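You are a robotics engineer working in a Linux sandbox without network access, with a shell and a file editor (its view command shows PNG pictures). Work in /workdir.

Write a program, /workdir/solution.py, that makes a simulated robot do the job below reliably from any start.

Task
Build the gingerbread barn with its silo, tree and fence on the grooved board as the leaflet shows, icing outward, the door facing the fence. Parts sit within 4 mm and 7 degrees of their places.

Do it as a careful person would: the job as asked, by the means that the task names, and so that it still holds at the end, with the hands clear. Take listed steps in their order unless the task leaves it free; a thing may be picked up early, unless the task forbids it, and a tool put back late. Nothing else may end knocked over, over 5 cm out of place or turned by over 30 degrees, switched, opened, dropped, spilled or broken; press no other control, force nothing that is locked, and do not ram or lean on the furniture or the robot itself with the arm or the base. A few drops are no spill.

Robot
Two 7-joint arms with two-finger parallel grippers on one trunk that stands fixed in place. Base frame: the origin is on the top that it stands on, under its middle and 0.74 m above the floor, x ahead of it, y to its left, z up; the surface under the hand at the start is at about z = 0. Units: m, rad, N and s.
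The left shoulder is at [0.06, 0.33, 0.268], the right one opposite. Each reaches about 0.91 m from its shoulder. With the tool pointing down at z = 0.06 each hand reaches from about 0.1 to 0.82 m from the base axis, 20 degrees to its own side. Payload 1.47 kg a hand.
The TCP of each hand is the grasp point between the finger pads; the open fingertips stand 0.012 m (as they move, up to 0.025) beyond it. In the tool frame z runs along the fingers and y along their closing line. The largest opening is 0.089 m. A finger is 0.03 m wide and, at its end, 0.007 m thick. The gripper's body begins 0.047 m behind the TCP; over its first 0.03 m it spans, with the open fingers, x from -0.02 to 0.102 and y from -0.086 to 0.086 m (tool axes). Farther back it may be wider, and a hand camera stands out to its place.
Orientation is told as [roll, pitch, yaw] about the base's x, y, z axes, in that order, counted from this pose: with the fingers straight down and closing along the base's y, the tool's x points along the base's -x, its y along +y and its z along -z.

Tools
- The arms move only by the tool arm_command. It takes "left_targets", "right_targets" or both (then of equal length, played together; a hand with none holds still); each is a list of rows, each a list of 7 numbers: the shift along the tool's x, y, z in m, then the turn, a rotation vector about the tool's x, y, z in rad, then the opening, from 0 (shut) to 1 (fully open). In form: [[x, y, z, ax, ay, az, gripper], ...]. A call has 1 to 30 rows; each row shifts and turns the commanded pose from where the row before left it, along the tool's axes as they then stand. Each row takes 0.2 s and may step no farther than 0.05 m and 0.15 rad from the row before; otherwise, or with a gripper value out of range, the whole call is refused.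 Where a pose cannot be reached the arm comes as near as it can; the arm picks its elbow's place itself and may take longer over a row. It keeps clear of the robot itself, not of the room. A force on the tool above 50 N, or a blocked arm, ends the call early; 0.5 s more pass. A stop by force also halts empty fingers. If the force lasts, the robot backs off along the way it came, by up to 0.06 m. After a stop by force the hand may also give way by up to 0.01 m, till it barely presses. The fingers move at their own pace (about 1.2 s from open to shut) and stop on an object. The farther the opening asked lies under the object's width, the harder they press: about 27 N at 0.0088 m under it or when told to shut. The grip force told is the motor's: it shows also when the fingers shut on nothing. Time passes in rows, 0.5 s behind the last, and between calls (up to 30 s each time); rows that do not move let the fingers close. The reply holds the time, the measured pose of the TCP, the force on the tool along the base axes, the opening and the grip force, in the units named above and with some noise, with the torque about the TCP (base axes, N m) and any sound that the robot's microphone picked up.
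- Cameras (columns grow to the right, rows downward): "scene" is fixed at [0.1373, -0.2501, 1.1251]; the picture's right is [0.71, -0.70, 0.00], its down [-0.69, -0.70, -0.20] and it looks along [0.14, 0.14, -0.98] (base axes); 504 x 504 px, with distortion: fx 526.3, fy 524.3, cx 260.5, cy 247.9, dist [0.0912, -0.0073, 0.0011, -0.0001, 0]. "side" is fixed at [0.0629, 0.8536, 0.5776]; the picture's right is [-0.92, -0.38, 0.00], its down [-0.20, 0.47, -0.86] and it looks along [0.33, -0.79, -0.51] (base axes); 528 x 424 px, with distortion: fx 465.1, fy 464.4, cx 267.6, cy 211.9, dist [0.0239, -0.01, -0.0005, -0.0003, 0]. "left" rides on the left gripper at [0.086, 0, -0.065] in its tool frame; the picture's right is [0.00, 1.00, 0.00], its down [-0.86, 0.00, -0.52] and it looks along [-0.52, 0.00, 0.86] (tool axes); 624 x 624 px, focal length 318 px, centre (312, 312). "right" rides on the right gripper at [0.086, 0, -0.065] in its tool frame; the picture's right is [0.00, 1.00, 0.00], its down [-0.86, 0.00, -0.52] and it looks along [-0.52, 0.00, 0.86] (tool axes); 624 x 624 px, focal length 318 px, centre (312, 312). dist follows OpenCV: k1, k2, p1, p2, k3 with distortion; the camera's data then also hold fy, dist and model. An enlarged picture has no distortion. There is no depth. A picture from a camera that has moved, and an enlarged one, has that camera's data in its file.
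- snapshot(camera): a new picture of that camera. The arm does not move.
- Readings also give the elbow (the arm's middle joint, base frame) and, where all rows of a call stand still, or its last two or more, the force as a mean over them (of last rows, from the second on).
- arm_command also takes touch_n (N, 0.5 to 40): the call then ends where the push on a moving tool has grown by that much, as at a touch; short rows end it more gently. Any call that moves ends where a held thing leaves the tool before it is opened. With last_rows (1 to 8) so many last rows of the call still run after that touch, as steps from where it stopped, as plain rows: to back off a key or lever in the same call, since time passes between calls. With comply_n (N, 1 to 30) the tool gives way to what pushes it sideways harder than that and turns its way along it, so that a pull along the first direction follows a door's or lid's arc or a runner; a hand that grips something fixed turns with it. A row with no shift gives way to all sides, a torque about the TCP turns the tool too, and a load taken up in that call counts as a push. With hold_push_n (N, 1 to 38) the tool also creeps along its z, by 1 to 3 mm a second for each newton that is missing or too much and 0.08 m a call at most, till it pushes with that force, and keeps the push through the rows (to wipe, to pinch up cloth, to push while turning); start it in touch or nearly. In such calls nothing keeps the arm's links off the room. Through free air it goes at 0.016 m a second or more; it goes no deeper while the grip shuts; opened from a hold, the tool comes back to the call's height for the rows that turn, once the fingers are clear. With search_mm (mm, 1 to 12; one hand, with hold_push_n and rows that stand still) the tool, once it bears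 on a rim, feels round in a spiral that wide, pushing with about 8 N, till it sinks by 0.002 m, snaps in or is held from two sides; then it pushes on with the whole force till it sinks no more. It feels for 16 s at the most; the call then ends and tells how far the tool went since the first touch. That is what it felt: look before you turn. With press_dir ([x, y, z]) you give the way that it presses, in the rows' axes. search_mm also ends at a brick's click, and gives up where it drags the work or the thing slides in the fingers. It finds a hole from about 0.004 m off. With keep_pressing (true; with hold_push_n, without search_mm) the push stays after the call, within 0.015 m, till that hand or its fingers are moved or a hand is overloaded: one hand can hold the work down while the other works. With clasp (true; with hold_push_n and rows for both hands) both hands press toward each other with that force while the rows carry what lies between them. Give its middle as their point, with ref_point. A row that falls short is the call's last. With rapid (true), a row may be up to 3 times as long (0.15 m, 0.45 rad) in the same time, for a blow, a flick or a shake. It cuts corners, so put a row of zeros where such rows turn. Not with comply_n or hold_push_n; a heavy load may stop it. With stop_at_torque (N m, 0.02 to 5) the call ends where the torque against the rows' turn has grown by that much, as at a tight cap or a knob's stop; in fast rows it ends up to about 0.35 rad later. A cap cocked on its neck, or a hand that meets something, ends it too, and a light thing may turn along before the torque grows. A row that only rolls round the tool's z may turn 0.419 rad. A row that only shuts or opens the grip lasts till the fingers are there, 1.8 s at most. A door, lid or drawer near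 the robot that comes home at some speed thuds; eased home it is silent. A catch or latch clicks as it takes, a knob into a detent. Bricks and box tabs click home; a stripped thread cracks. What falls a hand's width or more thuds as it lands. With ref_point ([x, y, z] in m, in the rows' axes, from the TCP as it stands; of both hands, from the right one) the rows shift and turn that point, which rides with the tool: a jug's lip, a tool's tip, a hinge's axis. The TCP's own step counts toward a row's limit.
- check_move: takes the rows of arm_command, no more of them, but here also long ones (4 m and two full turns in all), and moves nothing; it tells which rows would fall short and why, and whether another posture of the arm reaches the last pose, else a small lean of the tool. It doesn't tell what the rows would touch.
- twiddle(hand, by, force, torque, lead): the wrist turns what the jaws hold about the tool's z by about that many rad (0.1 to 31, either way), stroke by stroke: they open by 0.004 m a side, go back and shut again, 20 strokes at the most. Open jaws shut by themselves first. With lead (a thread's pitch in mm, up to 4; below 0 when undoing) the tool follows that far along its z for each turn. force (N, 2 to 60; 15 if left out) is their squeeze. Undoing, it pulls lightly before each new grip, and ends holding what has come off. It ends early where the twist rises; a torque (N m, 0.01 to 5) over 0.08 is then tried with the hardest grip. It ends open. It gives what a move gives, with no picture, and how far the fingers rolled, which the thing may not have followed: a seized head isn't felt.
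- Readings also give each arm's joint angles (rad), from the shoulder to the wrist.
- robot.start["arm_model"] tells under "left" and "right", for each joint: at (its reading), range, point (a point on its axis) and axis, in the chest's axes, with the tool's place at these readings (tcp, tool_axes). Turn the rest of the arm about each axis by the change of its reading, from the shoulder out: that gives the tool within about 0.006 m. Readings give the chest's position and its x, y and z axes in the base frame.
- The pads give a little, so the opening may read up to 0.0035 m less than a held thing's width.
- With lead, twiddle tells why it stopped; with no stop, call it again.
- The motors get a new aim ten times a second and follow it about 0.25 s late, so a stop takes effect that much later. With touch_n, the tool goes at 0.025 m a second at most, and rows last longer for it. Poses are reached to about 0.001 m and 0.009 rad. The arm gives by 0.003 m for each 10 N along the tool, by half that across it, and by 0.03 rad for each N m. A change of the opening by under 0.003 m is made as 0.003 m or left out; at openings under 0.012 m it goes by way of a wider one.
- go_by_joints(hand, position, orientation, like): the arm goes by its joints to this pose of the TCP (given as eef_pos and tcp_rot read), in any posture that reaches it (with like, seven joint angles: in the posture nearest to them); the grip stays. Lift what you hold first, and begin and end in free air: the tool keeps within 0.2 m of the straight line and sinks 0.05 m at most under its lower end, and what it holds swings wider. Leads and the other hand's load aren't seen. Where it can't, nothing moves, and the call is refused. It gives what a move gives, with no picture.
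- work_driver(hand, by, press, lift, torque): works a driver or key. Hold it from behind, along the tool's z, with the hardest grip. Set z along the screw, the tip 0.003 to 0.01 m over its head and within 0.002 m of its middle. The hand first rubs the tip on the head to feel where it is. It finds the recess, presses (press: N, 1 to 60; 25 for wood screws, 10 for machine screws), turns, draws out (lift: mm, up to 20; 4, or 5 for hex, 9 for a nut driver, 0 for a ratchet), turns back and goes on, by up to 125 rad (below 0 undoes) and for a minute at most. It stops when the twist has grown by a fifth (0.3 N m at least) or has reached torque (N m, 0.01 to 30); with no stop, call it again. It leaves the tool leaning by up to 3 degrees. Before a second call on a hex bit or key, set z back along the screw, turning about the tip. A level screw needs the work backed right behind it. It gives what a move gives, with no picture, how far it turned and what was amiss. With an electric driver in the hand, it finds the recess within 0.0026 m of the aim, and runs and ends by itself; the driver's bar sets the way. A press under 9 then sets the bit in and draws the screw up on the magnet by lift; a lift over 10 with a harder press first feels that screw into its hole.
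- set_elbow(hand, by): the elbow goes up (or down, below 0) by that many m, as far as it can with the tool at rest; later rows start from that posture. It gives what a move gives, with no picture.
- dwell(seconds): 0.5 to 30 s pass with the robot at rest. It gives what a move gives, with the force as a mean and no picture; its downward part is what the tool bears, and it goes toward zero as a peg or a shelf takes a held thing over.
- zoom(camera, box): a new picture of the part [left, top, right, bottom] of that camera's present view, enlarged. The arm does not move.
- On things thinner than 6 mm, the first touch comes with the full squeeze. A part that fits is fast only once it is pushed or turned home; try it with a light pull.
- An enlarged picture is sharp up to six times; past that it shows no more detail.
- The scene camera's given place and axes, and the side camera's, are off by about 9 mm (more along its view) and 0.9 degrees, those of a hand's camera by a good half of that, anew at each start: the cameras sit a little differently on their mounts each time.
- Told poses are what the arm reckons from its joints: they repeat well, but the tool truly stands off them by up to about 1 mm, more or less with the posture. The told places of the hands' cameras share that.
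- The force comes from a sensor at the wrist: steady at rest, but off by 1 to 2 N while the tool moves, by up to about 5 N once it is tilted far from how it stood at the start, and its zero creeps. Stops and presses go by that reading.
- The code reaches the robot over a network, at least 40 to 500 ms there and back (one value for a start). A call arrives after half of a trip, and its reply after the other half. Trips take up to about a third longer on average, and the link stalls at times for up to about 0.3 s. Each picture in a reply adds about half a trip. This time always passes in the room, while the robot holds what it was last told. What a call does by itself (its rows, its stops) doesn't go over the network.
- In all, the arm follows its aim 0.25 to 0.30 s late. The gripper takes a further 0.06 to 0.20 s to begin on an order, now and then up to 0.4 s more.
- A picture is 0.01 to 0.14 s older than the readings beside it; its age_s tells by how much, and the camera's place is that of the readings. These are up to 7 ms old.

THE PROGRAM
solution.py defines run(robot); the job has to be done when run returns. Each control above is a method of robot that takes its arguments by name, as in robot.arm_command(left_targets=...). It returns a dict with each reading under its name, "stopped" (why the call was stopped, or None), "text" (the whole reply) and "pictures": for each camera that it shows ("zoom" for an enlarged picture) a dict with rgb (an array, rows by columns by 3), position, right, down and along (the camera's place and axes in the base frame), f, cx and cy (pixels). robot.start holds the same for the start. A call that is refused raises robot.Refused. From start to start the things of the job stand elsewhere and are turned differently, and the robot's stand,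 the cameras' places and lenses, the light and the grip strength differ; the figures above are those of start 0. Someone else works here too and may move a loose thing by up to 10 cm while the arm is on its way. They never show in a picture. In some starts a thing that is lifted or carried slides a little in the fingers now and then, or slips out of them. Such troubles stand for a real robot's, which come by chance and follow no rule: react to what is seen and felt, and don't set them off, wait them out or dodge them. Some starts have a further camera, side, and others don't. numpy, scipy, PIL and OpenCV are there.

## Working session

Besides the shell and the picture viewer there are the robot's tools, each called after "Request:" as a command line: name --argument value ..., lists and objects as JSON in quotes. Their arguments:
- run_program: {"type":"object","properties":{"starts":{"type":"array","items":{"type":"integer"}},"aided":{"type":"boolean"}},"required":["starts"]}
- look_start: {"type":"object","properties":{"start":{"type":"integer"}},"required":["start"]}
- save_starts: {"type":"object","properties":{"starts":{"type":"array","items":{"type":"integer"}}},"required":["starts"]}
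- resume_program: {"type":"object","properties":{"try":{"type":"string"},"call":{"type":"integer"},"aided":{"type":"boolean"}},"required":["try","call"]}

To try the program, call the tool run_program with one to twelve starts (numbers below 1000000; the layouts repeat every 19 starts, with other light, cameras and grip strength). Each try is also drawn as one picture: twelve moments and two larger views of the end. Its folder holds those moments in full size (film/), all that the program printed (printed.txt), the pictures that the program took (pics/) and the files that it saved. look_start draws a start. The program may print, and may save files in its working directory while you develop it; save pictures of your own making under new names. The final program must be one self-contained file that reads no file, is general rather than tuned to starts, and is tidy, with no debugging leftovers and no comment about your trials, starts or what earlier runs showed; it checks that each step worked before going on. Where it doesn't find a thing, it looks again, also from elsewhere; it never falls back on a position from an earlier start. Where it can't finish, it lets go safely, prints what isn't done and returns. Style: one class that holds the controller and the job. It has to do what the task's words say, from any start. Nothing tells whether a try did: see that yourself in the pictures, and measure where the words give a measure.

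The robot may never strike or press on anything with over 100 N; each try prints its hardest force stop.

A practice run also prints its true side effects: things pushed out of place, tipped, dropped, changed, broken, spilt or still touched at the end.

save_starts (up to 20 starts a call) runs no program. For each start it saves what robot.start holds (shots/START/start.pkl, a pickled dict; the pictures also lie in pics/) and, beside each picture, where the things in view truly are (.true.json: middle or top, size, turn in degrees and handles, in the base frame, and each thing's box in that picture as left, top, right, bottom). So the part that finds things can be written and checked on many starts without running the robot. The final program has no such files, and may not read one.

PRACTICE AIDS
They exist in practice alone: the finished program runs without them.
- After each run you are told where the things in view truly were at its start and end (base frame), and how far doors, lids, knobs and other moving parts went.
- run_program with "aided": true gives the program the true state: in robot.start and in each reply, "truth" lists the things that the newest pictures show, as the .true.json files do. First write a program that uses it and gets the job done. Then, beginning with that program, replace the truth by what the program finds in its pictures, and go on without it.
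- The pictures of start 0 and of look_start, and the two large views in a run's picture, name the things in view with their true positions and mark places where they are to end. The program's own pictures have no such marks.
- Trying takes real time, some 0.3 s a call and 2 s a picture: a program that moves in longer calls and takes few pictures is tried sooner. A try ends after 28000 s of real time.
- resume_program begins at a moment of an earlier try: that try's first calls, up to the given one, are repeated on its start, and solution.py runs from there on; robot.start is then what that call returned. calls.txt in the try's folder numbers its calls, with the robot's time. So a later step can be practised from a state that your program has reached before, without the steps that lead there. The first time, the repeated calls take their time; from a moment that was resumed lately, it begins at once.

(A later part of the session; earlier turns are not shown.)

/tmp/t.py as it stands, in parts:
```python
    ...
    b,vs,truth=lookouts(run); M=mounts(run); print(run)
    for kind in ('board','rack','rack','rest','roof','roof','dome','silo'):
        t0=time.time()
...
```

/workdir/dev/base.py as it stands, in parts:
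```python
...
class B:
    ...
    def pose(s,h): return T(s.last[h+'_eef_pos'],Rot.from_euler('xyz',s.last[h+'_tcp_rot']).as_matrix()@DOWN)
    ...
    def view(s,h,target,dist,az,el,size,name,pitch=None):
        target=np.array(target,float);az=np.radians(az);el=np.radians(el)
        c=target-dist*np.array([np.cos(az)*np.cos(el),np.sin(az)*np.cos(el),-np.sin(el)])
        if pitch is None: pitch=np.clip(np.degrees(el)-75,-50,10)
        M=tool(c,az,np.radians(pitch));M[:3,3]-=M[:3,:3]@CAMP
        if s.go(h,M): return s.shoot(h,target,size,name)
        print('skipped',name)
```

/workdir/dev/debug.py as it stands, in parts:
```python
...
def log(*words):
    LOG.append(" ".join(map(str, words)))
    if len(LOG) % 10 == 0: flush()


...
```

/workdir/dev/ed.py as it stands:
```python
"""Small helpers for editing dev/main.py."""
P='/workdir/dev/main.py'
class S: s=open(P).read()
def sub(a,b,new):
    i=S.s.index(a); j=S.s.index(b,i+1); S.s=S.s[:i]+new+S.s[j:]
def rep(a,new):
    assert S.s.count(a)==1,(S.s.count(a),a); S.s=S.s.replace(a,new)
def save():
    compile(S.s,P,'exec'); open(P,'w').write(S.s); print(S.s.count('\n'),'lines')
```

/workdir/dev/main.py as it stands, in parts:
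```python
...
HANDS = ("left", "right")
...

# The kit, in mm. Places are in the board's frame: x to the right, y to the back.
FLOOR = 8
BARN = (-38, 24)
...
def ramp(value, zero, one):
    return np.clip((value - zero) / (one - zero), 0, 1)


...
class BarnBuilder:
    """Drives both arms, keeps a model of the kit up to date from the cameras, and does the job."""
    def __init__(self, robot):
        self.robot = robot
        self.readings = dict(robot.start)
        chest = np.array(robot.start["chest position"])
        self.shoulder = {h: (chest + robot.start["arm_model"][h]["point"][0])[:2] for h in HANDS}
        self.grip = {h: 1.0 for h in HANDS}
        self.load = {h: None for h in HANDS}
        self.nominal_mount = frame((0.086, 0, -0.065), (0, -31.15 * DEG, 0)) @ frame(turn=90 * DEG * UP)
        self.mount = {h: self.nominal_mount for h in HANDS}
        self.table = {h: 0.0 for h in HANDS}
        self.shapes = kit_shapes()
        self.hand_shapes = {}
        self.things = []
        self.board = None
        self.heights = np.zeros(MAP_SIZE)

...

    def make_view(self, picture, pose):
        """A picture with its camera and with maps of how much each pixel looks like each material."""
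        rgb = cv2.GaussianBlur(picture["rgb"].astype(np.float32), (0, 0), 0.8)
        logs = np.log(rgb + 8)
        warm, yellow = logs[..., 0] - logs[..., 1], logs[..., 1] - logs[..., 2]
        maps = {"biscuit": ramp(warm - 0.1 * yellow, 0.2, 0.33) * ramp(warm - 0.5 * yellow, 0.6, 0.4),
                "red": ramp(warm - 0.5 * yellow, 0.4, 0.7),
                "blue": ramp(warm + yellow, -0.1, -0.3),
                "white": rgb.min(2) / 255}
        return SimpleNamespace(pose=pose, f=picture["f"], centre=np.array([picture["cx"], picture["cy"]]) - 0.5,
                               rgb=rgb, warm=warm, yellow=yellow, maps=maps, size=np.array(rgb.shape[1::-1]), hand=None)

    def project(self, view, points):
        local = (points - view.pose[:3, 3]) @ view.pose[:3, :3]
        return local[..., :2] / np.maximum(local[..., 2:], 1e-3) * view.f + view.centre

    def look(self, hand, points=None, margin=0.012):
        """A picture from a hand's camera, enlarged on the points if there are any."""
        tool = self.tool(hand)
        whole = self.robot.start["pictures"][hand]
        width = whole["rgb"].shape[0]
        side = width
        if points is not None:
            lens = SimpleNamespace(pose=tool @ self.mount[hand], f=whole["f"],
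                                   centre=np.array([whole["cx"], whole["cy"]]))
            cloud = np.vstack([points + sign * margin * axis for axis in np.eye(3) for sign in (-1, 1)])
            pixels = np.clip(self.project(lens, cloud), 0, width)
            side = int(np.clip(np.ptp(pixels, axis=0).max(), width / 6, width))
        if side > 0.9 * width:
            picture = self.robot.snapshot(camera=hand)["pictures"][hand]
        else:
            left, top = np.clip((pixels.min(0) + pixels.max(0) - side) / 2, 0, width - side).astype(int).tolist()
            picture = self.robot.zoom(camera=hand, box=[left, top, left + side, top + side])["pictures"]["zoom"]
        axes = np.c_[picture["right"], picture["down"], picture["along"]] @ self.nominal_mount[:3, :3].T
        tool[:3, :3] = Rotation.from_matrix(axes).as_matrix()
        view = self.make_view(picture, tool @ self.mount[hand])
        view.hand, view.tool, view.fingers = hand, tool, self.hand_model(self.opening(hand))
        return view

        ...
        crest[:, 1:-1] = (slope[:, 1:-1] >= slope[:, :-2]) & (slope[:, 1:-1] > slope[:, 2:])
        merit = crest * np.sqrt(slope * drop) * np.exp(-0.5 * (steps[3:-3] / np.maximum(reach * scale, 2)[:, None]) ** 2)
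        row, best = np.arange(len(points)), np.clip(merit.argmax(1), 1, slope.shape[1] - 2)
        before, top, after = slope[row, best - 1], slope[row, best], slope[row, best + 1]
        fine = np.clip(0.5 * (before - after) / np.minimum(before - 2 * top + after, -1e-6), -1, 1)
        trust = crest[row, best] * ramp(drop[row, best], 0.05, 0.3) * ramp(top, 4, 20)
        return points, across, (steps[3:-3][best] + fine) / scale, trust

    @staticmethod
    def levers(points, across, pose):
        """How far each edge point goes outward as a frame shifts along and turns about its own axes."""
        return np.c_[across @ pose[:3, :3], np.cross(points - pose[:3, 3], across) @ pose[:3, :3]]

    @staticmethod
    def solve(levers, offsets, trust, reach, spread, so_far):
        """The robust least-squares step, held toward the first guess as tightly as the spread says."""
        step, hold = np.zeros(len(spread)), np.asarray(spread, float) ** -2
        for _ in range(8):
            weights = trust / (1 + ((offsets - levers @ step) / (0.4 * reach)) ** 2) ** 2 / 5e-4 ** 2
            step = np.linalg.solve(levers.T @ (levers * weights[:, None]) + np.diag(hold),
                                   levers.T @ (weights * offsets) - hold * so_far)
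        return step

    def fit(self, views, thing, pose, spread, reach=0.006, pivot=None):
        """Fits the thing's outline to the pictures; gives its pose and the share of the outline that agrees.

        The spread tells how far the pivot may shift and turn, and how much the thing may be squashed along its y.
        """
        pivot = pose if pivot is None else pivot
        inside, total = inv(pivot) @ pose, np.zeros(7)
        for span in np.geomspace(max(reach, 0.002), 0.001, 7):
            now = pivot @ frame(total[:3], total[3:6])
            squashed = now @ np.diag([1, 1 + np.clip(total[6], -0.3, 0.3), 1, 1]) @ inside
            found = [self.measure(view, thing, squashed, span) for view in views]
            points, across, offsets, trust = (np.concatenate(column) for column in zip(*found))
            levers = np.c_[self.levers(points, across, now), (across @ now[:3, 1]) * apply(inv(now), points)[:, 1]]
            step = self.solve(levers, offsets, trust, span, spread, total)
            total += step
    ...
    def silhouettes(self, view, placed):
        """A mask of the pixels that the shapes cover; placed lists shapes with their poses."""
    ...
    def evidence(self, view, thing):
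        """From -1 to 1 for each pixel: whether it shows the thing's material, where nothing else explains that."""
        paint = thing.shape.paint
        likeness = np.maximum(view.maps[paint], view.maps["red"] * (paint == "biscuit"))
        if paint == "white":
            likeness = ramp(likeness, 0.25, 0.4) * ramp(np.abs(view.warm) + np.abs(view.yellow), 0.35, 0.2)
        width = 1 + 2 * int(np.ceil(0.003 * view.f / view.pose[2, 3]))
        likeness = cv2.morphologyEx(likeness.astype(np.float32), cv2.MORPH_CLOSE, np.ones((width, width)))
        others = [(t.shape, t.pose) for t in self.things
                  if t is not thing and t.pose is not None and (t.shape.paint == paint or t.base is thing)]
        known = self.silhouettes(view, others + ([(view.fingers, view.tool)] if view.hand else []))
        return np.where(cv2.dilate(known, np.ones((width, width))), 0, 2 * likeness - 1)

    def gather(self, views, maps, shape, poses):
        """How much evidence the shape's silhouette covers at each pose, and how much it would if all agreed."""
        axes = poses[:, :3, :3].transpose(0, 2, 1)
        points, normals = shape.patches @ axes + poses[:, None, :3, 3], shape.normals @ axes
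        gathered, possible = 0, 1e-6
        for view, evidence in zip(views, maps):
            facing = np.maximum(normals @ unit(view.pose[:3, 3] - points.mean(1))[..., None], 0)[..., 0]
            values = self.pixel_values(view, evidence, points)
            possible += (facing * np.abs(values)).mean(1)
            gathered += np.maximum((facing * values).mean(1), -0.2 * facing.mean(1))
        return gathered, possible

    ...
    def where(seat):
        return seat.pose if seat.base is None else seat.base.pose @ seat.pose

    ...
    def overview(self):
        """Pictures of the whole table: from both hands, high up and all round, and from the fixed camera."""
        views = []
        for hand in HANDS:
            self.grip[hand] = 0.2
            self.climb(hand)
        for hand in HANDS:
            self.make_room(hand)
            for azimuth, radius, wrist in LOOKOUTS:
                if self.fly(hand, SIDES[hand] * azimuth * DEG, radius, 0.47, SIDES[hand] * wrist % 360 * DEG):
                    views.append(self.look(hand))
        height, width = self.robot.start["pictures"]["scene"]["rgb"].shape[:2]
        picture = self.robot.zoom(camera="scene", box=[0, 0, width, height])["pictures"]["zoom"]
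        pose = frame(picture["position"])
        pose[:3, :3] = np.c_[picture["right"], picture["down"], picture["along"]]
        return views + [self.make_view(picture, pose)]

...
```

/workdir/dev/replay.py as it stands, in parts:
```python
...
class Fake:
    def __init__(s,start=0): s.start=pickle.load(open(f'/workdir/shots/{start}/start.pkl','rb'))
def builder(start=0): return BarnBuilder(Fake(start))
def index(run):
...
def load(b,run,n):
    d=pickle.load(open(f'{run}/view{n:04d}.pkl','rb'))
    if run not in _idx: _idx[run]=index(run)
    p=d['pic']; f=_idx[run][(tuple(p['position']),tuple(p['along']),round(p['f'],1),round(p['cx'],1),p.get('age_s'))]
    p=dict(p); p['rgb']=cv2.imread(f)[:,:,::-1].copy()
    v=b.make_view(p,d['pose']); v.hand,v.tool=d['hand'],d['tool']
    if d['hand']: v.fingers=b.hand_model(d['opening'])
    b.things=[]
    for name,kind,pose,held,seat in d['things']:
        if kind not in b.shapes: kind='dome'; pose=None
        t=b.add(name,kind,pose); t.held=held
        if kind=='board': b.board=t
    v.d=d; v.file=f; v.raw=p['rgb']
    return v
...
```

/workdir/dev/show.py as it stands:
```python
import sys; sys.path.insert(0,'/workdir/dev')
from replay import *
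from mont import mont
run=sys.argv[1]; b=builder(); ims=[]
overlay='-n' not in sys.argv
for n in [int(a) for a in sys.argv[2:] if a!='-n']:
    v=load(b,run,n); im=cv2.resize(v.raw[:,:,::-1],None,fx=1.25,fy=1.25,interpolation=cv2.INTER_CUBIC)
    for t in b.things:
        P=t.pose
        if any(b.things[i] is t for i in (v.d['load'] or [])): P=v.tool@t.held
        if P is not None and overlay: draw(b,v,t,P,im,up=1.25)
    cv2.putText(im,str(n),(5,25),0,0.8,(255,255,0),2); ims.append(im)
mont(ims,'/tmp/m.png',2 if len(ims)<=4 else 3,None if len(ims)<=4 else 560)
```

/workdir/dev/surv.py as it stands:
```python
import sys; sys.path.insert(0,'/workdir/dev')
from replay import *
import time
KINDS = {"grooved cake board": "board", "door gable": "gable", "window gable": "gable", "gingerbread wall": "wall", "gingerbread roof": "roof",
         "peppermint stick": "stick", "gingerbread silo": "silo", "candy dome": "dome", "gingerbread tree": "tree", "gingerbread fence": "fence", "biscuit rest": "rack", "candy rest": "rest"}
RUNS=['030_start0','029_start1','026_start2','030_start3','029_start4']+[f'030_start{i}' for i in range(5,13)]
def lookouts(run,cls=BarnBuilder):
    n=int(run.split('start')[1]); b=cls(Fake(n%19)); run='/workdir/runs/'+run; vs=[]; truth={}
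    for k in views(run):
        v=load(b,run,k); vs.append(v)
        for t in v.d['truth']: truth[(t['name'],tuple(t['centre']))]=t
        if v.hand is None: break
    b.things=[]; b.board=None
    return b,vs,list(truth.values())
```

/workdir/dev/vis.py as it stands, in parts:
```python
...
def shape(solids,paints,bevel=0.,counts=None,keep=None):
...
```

View /tmp/m.png

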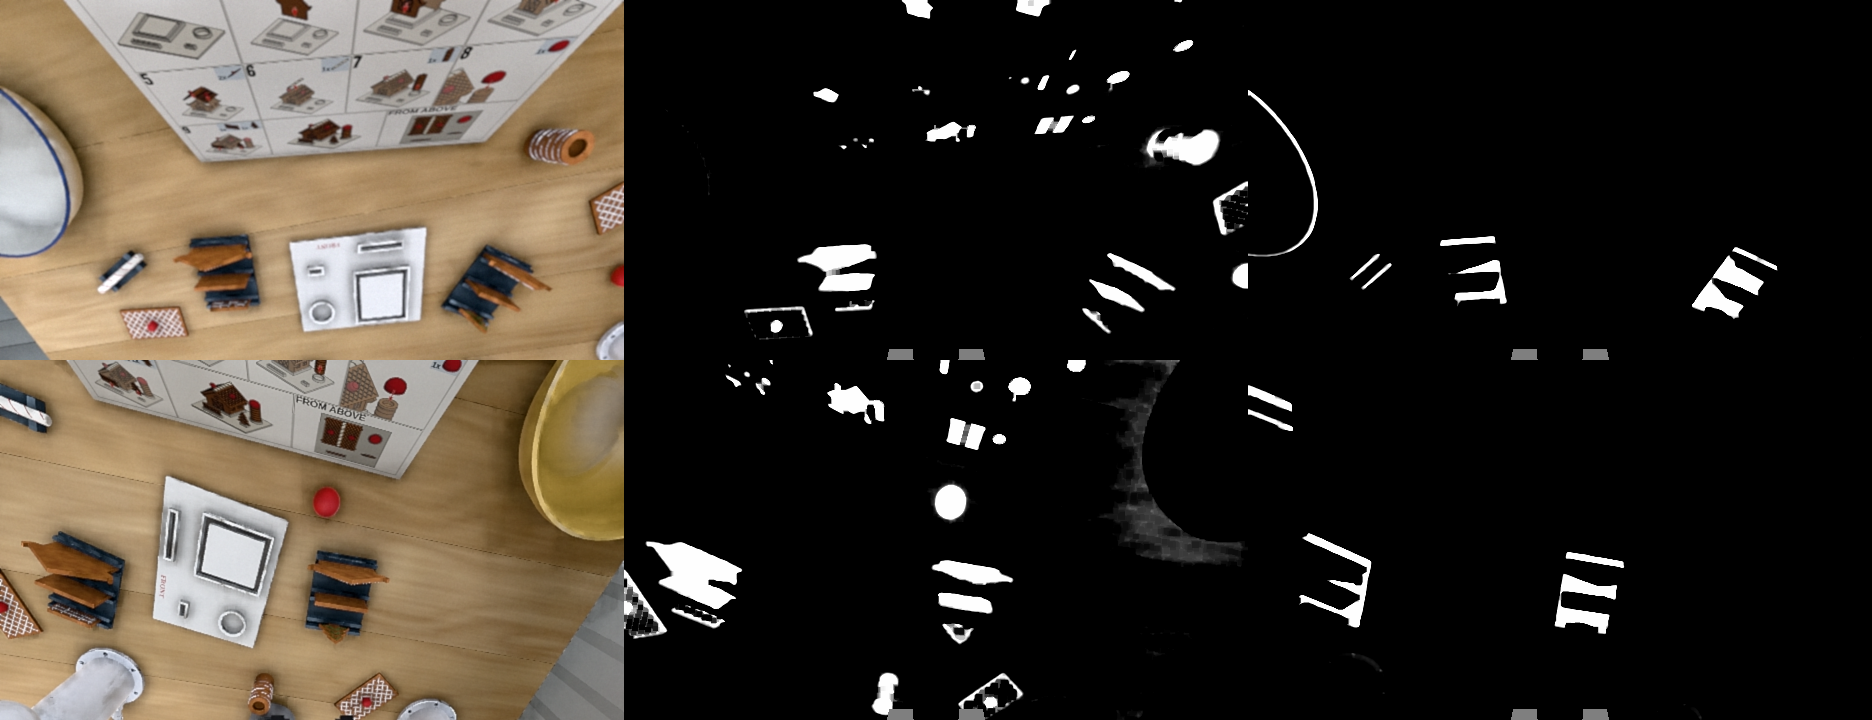

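```bash
cd /workdir/dev && python3 - <<'E'
from ed import *
sub('''    def make_view(self, picture, pose):''','''    def project(''','''    @staticmethod
    def chroma(rgb):
        """How much redder than green, and how much greener than blue, each pixel is."""
        return -np.diff(np.log(rgb.astype(np.float32) + 8), axis=2)

    def colour_cast(self, picture):
        """The camera's tint, judged by the wood of the table."""
        tints = self.chroma(cv2.blur(picture["rgb"], (5, 5))).reshape(-1, 2) - WOOD
        return np.median(np.vstack([tints[(np.abs(tints) < (0.1, 0.15)).all(1)], np.zeros((999, 2))]), axis=0)

    def make_view(self, camera, picture, pose):
        """A picture with its camera and with maps of how much each pixel looks like each material."""
        rgb = cv2.GaussianBlur(picture["rgb"].astype(np.float32), (0, 0), 0.8)
        warm, yellow = np.moveaxis(self.chroma(rgb) - self.cast[camera].astype(np.float32), 2, 0)
        maps = {"biscuit": ramp(warm - 0.1 * yellow, 0.2, 0.33) * ramp(warm - 0.5 * yellow, 0.6, 0.4),
                "red": ramp(warm - 0.5 * yellow, 0.4, 0.7),
                "blue": ramp(warm + yellow, -0.1, -0.3),
                "white": rgb.min(2) / 255}
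        return SimpleNamespace(pose=pose, f=picture["f"], centre=np.array([picture["cx"], picture["cy"]]) - 0.5,
                               rgb=rgb, warm=warm, yellow=yellow, maps=maps, size=np.array(rgb.shape[1::-1]), hand=None)

''')
rep("self.make_view(picture, tool @ self.mount[hand])","self.make_view(hand, picture, tool @ self.mount[hand])")
rep("self.make_view(picture, pose)]",'self.make_view("scene", picture, pose)]')
rep('''        self.table = {h: 0.0 for h in HANDS}
''','''        self.table = {h: 0.0 for h in HANDS}
        self.cast = {camera: self.colour_cast(picture) for camera, picture in robot.start["pictures"].items()}
''')
rep('''
# The kit, in mm.''','''WOOD = np.array([0.175, 0.32])

# The kit, in mm.''')
sub('''        paint = thing.shape.paint
        likeness = np.maximum(''','''    def gather(''','''        paint, width = thing.shape.paint, 1 + 2 * int(np.ceil(0.003 * view.f / view.pose[2, 3]))
        regions = {"biscuit": np.maximum(ramp(view.warm - 0.6 * view.yellow, 0.03, 0.07), view.maps["biscuit"]),
                   "white": ramp(view.maps["white"], 0.25, 0.4) * ramp(np.hypot(view.warm, view.yellow), 0.25, 0.15),
                   "red": view.maps["red"], "blue": view.maps["blue"]}
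        likeness = cv2.morphologyEx(regions[paint].astype(np.float32), cv2.MORPH_CLOSE, np.ones((width, width)))
        excuse = regions[{"rack": "biscuit", "rest": "white"}[thing.kind]] if paint == "blue" else 0
        others = [(t.shape, t.pose) for t in self.things
                  if t is not thing and t.pose is not None and t.shape.paint in (paint, "red")]
        known = self.silhouettes(view, others + ([(view.fingers, view.tool)] if view.hand else []))
        return np.where(cv2.dilate(known, np.ones((width, width))), 0, likeness - (1 - likeness) * (1 - excuse))

''')
save()
s=open('replay.py').read().replace("b.make_view(p,d['pose'])","b.make_view(d['hand'] or 'scene',p,d['pose'])").replace("def builder(start=0): return BarnBuilder(Fake(start))","def builder(start=0): return BarnBuilder(Fake(start%19))")
open('replay.py','w').write(s)
s=open('show.py').read().replace("b=builder()","b=builder(int(run.split('start')[1]))"); open('show.py','w').write(s)
E
cd ..; sed -i "s/('board','rack','rack','rest','roof','roof','dome','silo')/('board','rack','rack','rest','dome','roof','roof','silo')/" /tmp/t.py; python3 /tmp/t.py 13 | tr -s ' '
```

```text
1048 lines
030_start0
 board err [ 3.11 -3.4 ] yaw 0 g 3.53 p 0.91 next [] 1.5s
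 rack err [-0.19 2.34] yaw -3 g 0.89 p 0.51 next ((0.89), (0.44)) 1.1s
 rack err [ 3.67 -3.09] yaw 2 g 0.90 p 0.45 next [] 1.0s
 rest err [-402.8 -407.15] yaw -2 g 0.37 p 0.33 next ((0.29), (0.2)) 0.9s
 dome err [ 0.28 -0.73] yaw 8 g 2.89 p 0.78 next ((-0.56), (-0.21)) 0.2s
 roof err [1.38 0.11] yaw -0 g 2.90 p 0.91 next ((2.68), (0.85)) 1.4s
 roof err [-0.28 -1.07] yaw -0 g 2.68 p 0.84 next [] 1.1s
 silo err [ 0.83 -0.92] yaw -48 g 2.18 p 0.93 next ((0.61), (0.24)) 1.0s
029_start1
 board err [-1.64 2.37] yaw 1 g 2.88 p 0.89 next ((2.55), (0.76)) 1.6s
 rack err [ 1.22 -1.35] yaw 2 g 1.00 p 0.45 next ((0.85), (0.49)) 1.1s
 rack err [-0.31 -0.28] yaw -7 g 0.85 p 0.50 next [] 1.0s
 rest err [-484.89 -444.71] yaw -3 g 0.43 p 0.49 next ((0.16), (0.11)) 0.9s
 dome err [-0.65 -0. ] yaw -12 g 2.21 p 0.70 next ((-0.46), (-0.22)) 0.2s
 roof err [-1.52 0.12] yaw -0 g 2.76 p 0.90 next ((2.35), (0.89)) 1.2s
 roof err [-0.2 0.12] yaw -1 g 2.35 p 0.90 next [] 1.1s
 silo err [-0.22 0.23] yaw -76 g 1.97 p 0.89 next ((0.64), (0.29)) 1.0s
026_start2
 board err [-1.72 -1.93] yaw 0 g 3.12 p 0.93 next ((3.04), (0.81)) 1.6s
 rack err [-1.15 -1.32] yaw -5 g 0.82 p 0.43 next ((0.62), (0.41)) 1.1s
 rack err [0.23 2.03] yaw -3 g 0.62 p 0.40 next [] 0.9s
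 rest err [-309.58 -52.58] yaw -7 g 0.25 p 0.28 next ((0.17), (0.2)) 0.9s
 dome err [-2.68 0.27] yaw 45 g 1.15 p 0.54 next ((-0.76), (-0.2)) 0.2s
 roof err [-0.4 0.5] yaw -1 g 3.00 p 0.71 next [] 1.1s
 roof err [-2.18 -0.5 ] yaw 1 g 1.12 p 0.56 next ((0.14), (0.05)) 0.9s
 silo err [382.77 197.44] yaw -62 g 0.48 p 0.20 next ((0.46), (0.25)) 0.9s
030_start3
 board err [-2.23 0.62] yaw -0 g 3.21 p 0.85 next ((2.52), (0.75)) 1.5s
 rack err [2.53 1.55] yaw 0 g 0.89 p 0.47 next ((0.73), (0.47)) 1.1s
 rack err [ 0.89 -4.13] yaw 2 g 0.73 p 0.47 next [] 0.9s
 rest err [ 1.03 -1.67] yaw -89 g 0.39 p 0.26 next ((-0.5), (-0.21)) 0.8s
 dome err [-1.21 0.05] yaw 3 g 3.33 p 0.85 next ((-0.43), (-0.19)) 0.2s
 roof err [-1.76 -0.08] yaw 0 g 2.51 p 0.73 next ((2.22), (0.8)) 1.2s
 roof err [-0.43 -0. ] yaw 0 g 2.22 p 0.81 next [] 1.1s
 silo err [-2.18 -0.58] yaw 35 g 1.30 p 0.76 next ((0.58), (0.31)) 1.0s
029_start4
 board err [ 0.59 -8.23] yaw 0 g 3.44 p 0.94 next [] 1.6s
 rack err [-0.2 -1.09] yaw -5 g 0.83 p 0.56 next ((0.69), (0.41)) 1.0s
 rack err [ 1.69 -2.68] yaw 3 g 0.70 p 0.42 next [] 1.0s
 rest err [-442.7 -654.81] yaw 17 g 0.46 p 0.40 next ((0.43), (0.43)) 0.9s
 dome err [-0.79 -1.08] yaw -42 g 2.38 p 0.78 next ((-0.39), (-0.2)) 0.2s
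 roof err [ 0.43 -1.11] yaw -0 g 3.12 p 0.85 next ((2.24), (0.92)) 1.3s
 roof err [-0.23 -1.59] yaw -0 g 2.24 p 0.91 next [] 1.1s
 silo err [ 0.01 -1.91] yaw 52 g 2.28 p 0.89 next ((0.95), (0.44)) 1.0s
030_start5
 board err [0.74 0.87] yaw -1 g 3.62 p 0.91 next [] 1.5s
 rack err [ 1.04 -0.13] yaw -6 g 0.96 p 0.47 next ((0.81), (0.39)) 1.1s
 rack err [4.51 0.51] yaw 3 g 0.81 p 0.39 next [] 1.0s
 rest err [-424.04 -495.73] yaw -9 g 0.33 p 0.31 next ((0.29), (0.3)) 0.9s
 dome err [ 0.28 -0.02] yaw -73 g 1.77 p 0.78 next ((-0.53), (-0.18)) 0.2s
 roof err [-0.47 0.23] yaw 0 g 3.75 p 0.93 next ((2.3), (0.7)) 1.3s
 roof err [ 0.48 -0.19] yaw 0 g 2.32 p 0.70 next [] 1.2s
 silo err [ 0.23 -1.33] yaw -81 g 1.80 p 0.74 next ((0.57), (0.23)) 1.0s
030_start6
 board err [-3.07 -4.18] yaw -0 g 2.92 p 0.88 next ((2.38), (0.79)) 1.5s
 rack err [-1.51 -0.73] yaw -6 g 0.68 p 0.33 next ((0.6), (0.37)) 1.1s
 rack err [ 0.69 -1.14] yaw -5 g 0.61 p 0.38 next [] 0.9s
 rest err [-463.54 -520.61] yaw 0 g 0.43 p 0.47 next ((0.41), (0.54)) 0.9s
 dome err [ 0.17 -0.58] yaw 68 g 2.18 p 0.69 next ((-0.58), (-0.22)) 0.2s
 roof err [ 0.6 -0.7] yaw -0 g 2.92 p 0.83 next ((2.76), (0.85)) 1.2s
 roof err [-0.16 -0.06] yaw -0 g 2.77 p 0.85 next [] 1.1s
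 silo err [-0.16 -0.67] yaw -17 g 1.27 p 0.75 next ((0.48), (0.2)) 0.9s
030_start7
 board err [ 2.17 -3.23] yaw -0 g 3.22 p 0.93 next ((2.29), (0.75)) 1.4s
 rack err [2.38 2.47] yaw 1 g 0.91 p 0.46 next ((0.81), (0.52)) 1.0s
 rack err [-2.99 1.64] yaw -0 g 0.82 p 0.55 next [] 0.9s
 rest err [-434.14 -410.76] yaw -59 g 0.48 p 0.46 next [] 0.9s
 dome err [-0.43 -0.19] yaw 51 g 2.38 p 0.77 next ((-0.46), (-0.2)) 0.2s
 roof err [ 0.22 -0.15] yaw 0 g 3.16 p 0.96 next ((2.58), (0.94)) 1.3s
 roof err [-0.17 0.89] yaw 0 g 2.58 p 0.94 next [] 1.2s
 silo err [-0.07 -0.54] yaw -31 g 1.21 p 0.59 next ((1.08), (0.48)) 0.9s
030_start8
 board err [ 0.41 -1.05] yaw 2 g 3.77 p 0.97 next [] 1.5s
 rack err [3.41 2. ] yaw 2 g 1.03 p 0.50 next ((0.81), (0.56)) 1.0s
 rack err [-0.11 0.12] yaw -5 g 0.81 p 0.57 next [] 0.9s
 rest err [-408.52 -575.81] yaw 14 g 0.51 p 0.58 next ((0.44), (0.39)) 0.8s
 dome err [-0.08 -1.55] yaw 64 g 3.55 p 0.94 next ((-0.35), (-0.17)) 0.2s
 roof err [-1.59 -1.08] yaw -1 g 3.05 p 0.94 next ((2.35), (0.96)) 1.2s
 roof err [-0.69 -0.29] yaw 1 g 2.35 p 0.96 next [] 1.1s
 silo err [ 0.34 -1.38] yaw 27 g 2.38 p 0.94 next ((0.91), (0.46)) 0.9s
030_start9
 board err [ 3.89 -0.36] yaw 1 g 3.45 p 0.94 next ((2.49), (0.72)) 1.6s
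 rack err [ 4.09 -0.13] yaw 2 g 0.67 p 0.46 next ((0.63), (0.39)) 1.0s
 rack err [5.03 2. ] yaw -0 g 0.63 p 0.37 next [] 0.9s
 rest err [-408.82 -441.64] yaw -87 g 0.36 p 0.36 next [] 0.8s
 dome err [ 0.43 -1.83] yaw 46 g 2.31 p 0.68 next ((-0.37), (-0.19)) 0.2s
 roof err [-0.01 -2.3 ] yaw -0 g 2.83 p 0.83 next ((1.84), (0.79)) 1.1s
 roof err [ 0.55 -0.39] yaw 1 g 1.84 p 0.78 next ((0.72), (0.23)) 0.9s
 silo err [ 1.07 -2.91] yaw -45 g 2.13 p 0.88 next ((0.88), (0.46)) 0.9s
030_start10
 board err [-1.61 1.45] yaw -0 g 3.94 p 0.95 next ((3.29), (0.78)) 1.4s
 rack err [4.31 1.88] yaw 2 g 0.69 p 0.49 next ((0.59), (0.42)) 1.0s
 rack err [3.32 0.38] yaw 1 g 0.59 p 0.43 next [] 0.9s
 rest err [-389.97 -416.21] yaw -3 g 0.36 p 0.37 next ((0.28), (0.31)) 0.8s
 dome err [-1.08 -1.88] yaw 17 g 2.44 p 0.71 next ((-0.45), (-0.21)) 0.2s
 roof err [-0.98 -1.48] yaw 1 g 2.14 p 0.78 next ((2.11), (0.8)) 1.2s
 roof err [1.33 0.36] yaw -1 g 2.11 p 0.81 next [] 1.2s
 silo err [ 0.77 -1. ] yaw -24 g 1.83 p 0.91 next ((0.62), (0.4)) 1.0s
030_start11
 board err [ 1.65 -1.98] yaw -1 g 3.08 p 0.91 next ((2.44), (0.76)) 1.6s
 rack err [5.14 1.4 ] yaw 2 g 0.88 p 0.58 next ((0.68), (0.44)) 1.2s
 rack err [5.31 0.4 ] yaw 2 g 0.68 p 0.44 next [] 1.0s
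 rest err [-348.61 -594.64] yaw 12 g 0.41 p 0.35 next ((0.17), (0.15)) 0.9s
 dome err [ 0.33 -1.45] yaw -57 g 3.09 p 0.83 next ((-0.55), (-0.19)) 0.2s
 roof err [-0.14 -0.86] yaw 1 g 2.87 p 0.82 next ((2.05), (0.86)) 1.3s
 roof err [ 0.57 -1.19] yaw -1 g 2.06 p 0.86 next [] 1.1s
 silo err [ 0.2 -1.45] yaw 64 g 2.11 p 0.91 next ((0.68), (0.38)) 0.9s
030_start12
 board err [ 1.14 -2.29] yaw 0 g 3.73 p 0.95 next ((3.08), (0.78)) 1.4s
 rack err [4.17 0.58] yaw 2 g 0.96 p 0.49 next ((0.87), (0.48)) 1.1s
 rack err [-2.06 1.57] yaw -4 g 0.87 p 0.49 next [] 1.0s
 rest err [-307.75 -523.17] yaw 11 g 0.42 p 0.47 next ((0.39), (0.45)) 0.9s
 dome err [ 0.03 -0.33] yaw 78 g 3.19 p 0.83 next ((-0.53), (-0.2)) 0.2s
 roof err [-0.42 -0.27] yaw 0 g 2.98 p 0.85 next ((2.92), (0.92)) 1.3s
 roof err [0.15 0.81] yaw 0 g 2.92 p 0.92 next [] 1.1s
 silo err [ 0.91 -1.29] yaw -65 g 1.72 p 0.81 next ((0.65), (0.28)) 0.9s
```

```bash
cd /workdir && wc -l dev/*.py
```

```text
    82 dev/base.py
    20 dev/chroma.py
   170 dev/debug.py
    27 dev/drawlay.py
    59 dev/dry.py
     9 dev/ed.py
    44 dev/fitboard.py
    57 dev/fitparts.py
    19 dev/kin.py
    15 dev/layouts.py
  1048 dev/main.py
   787 dev/main_v1.py
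    13 dev/mont.py
    16 dev/r2.py
     6 dev/r3.py
    21 dev/rect.py
    37 dev/replay.py
    13 dev/show.py
    14 dev/surv.py
   113 dev/vis.py
     1 dev/x1.py
    27 dev/x_acc.py
    35 dev/x_grip.py
    21 dev/x_grip2.py
    38 dev/x_grip3.py
  2692 total
```

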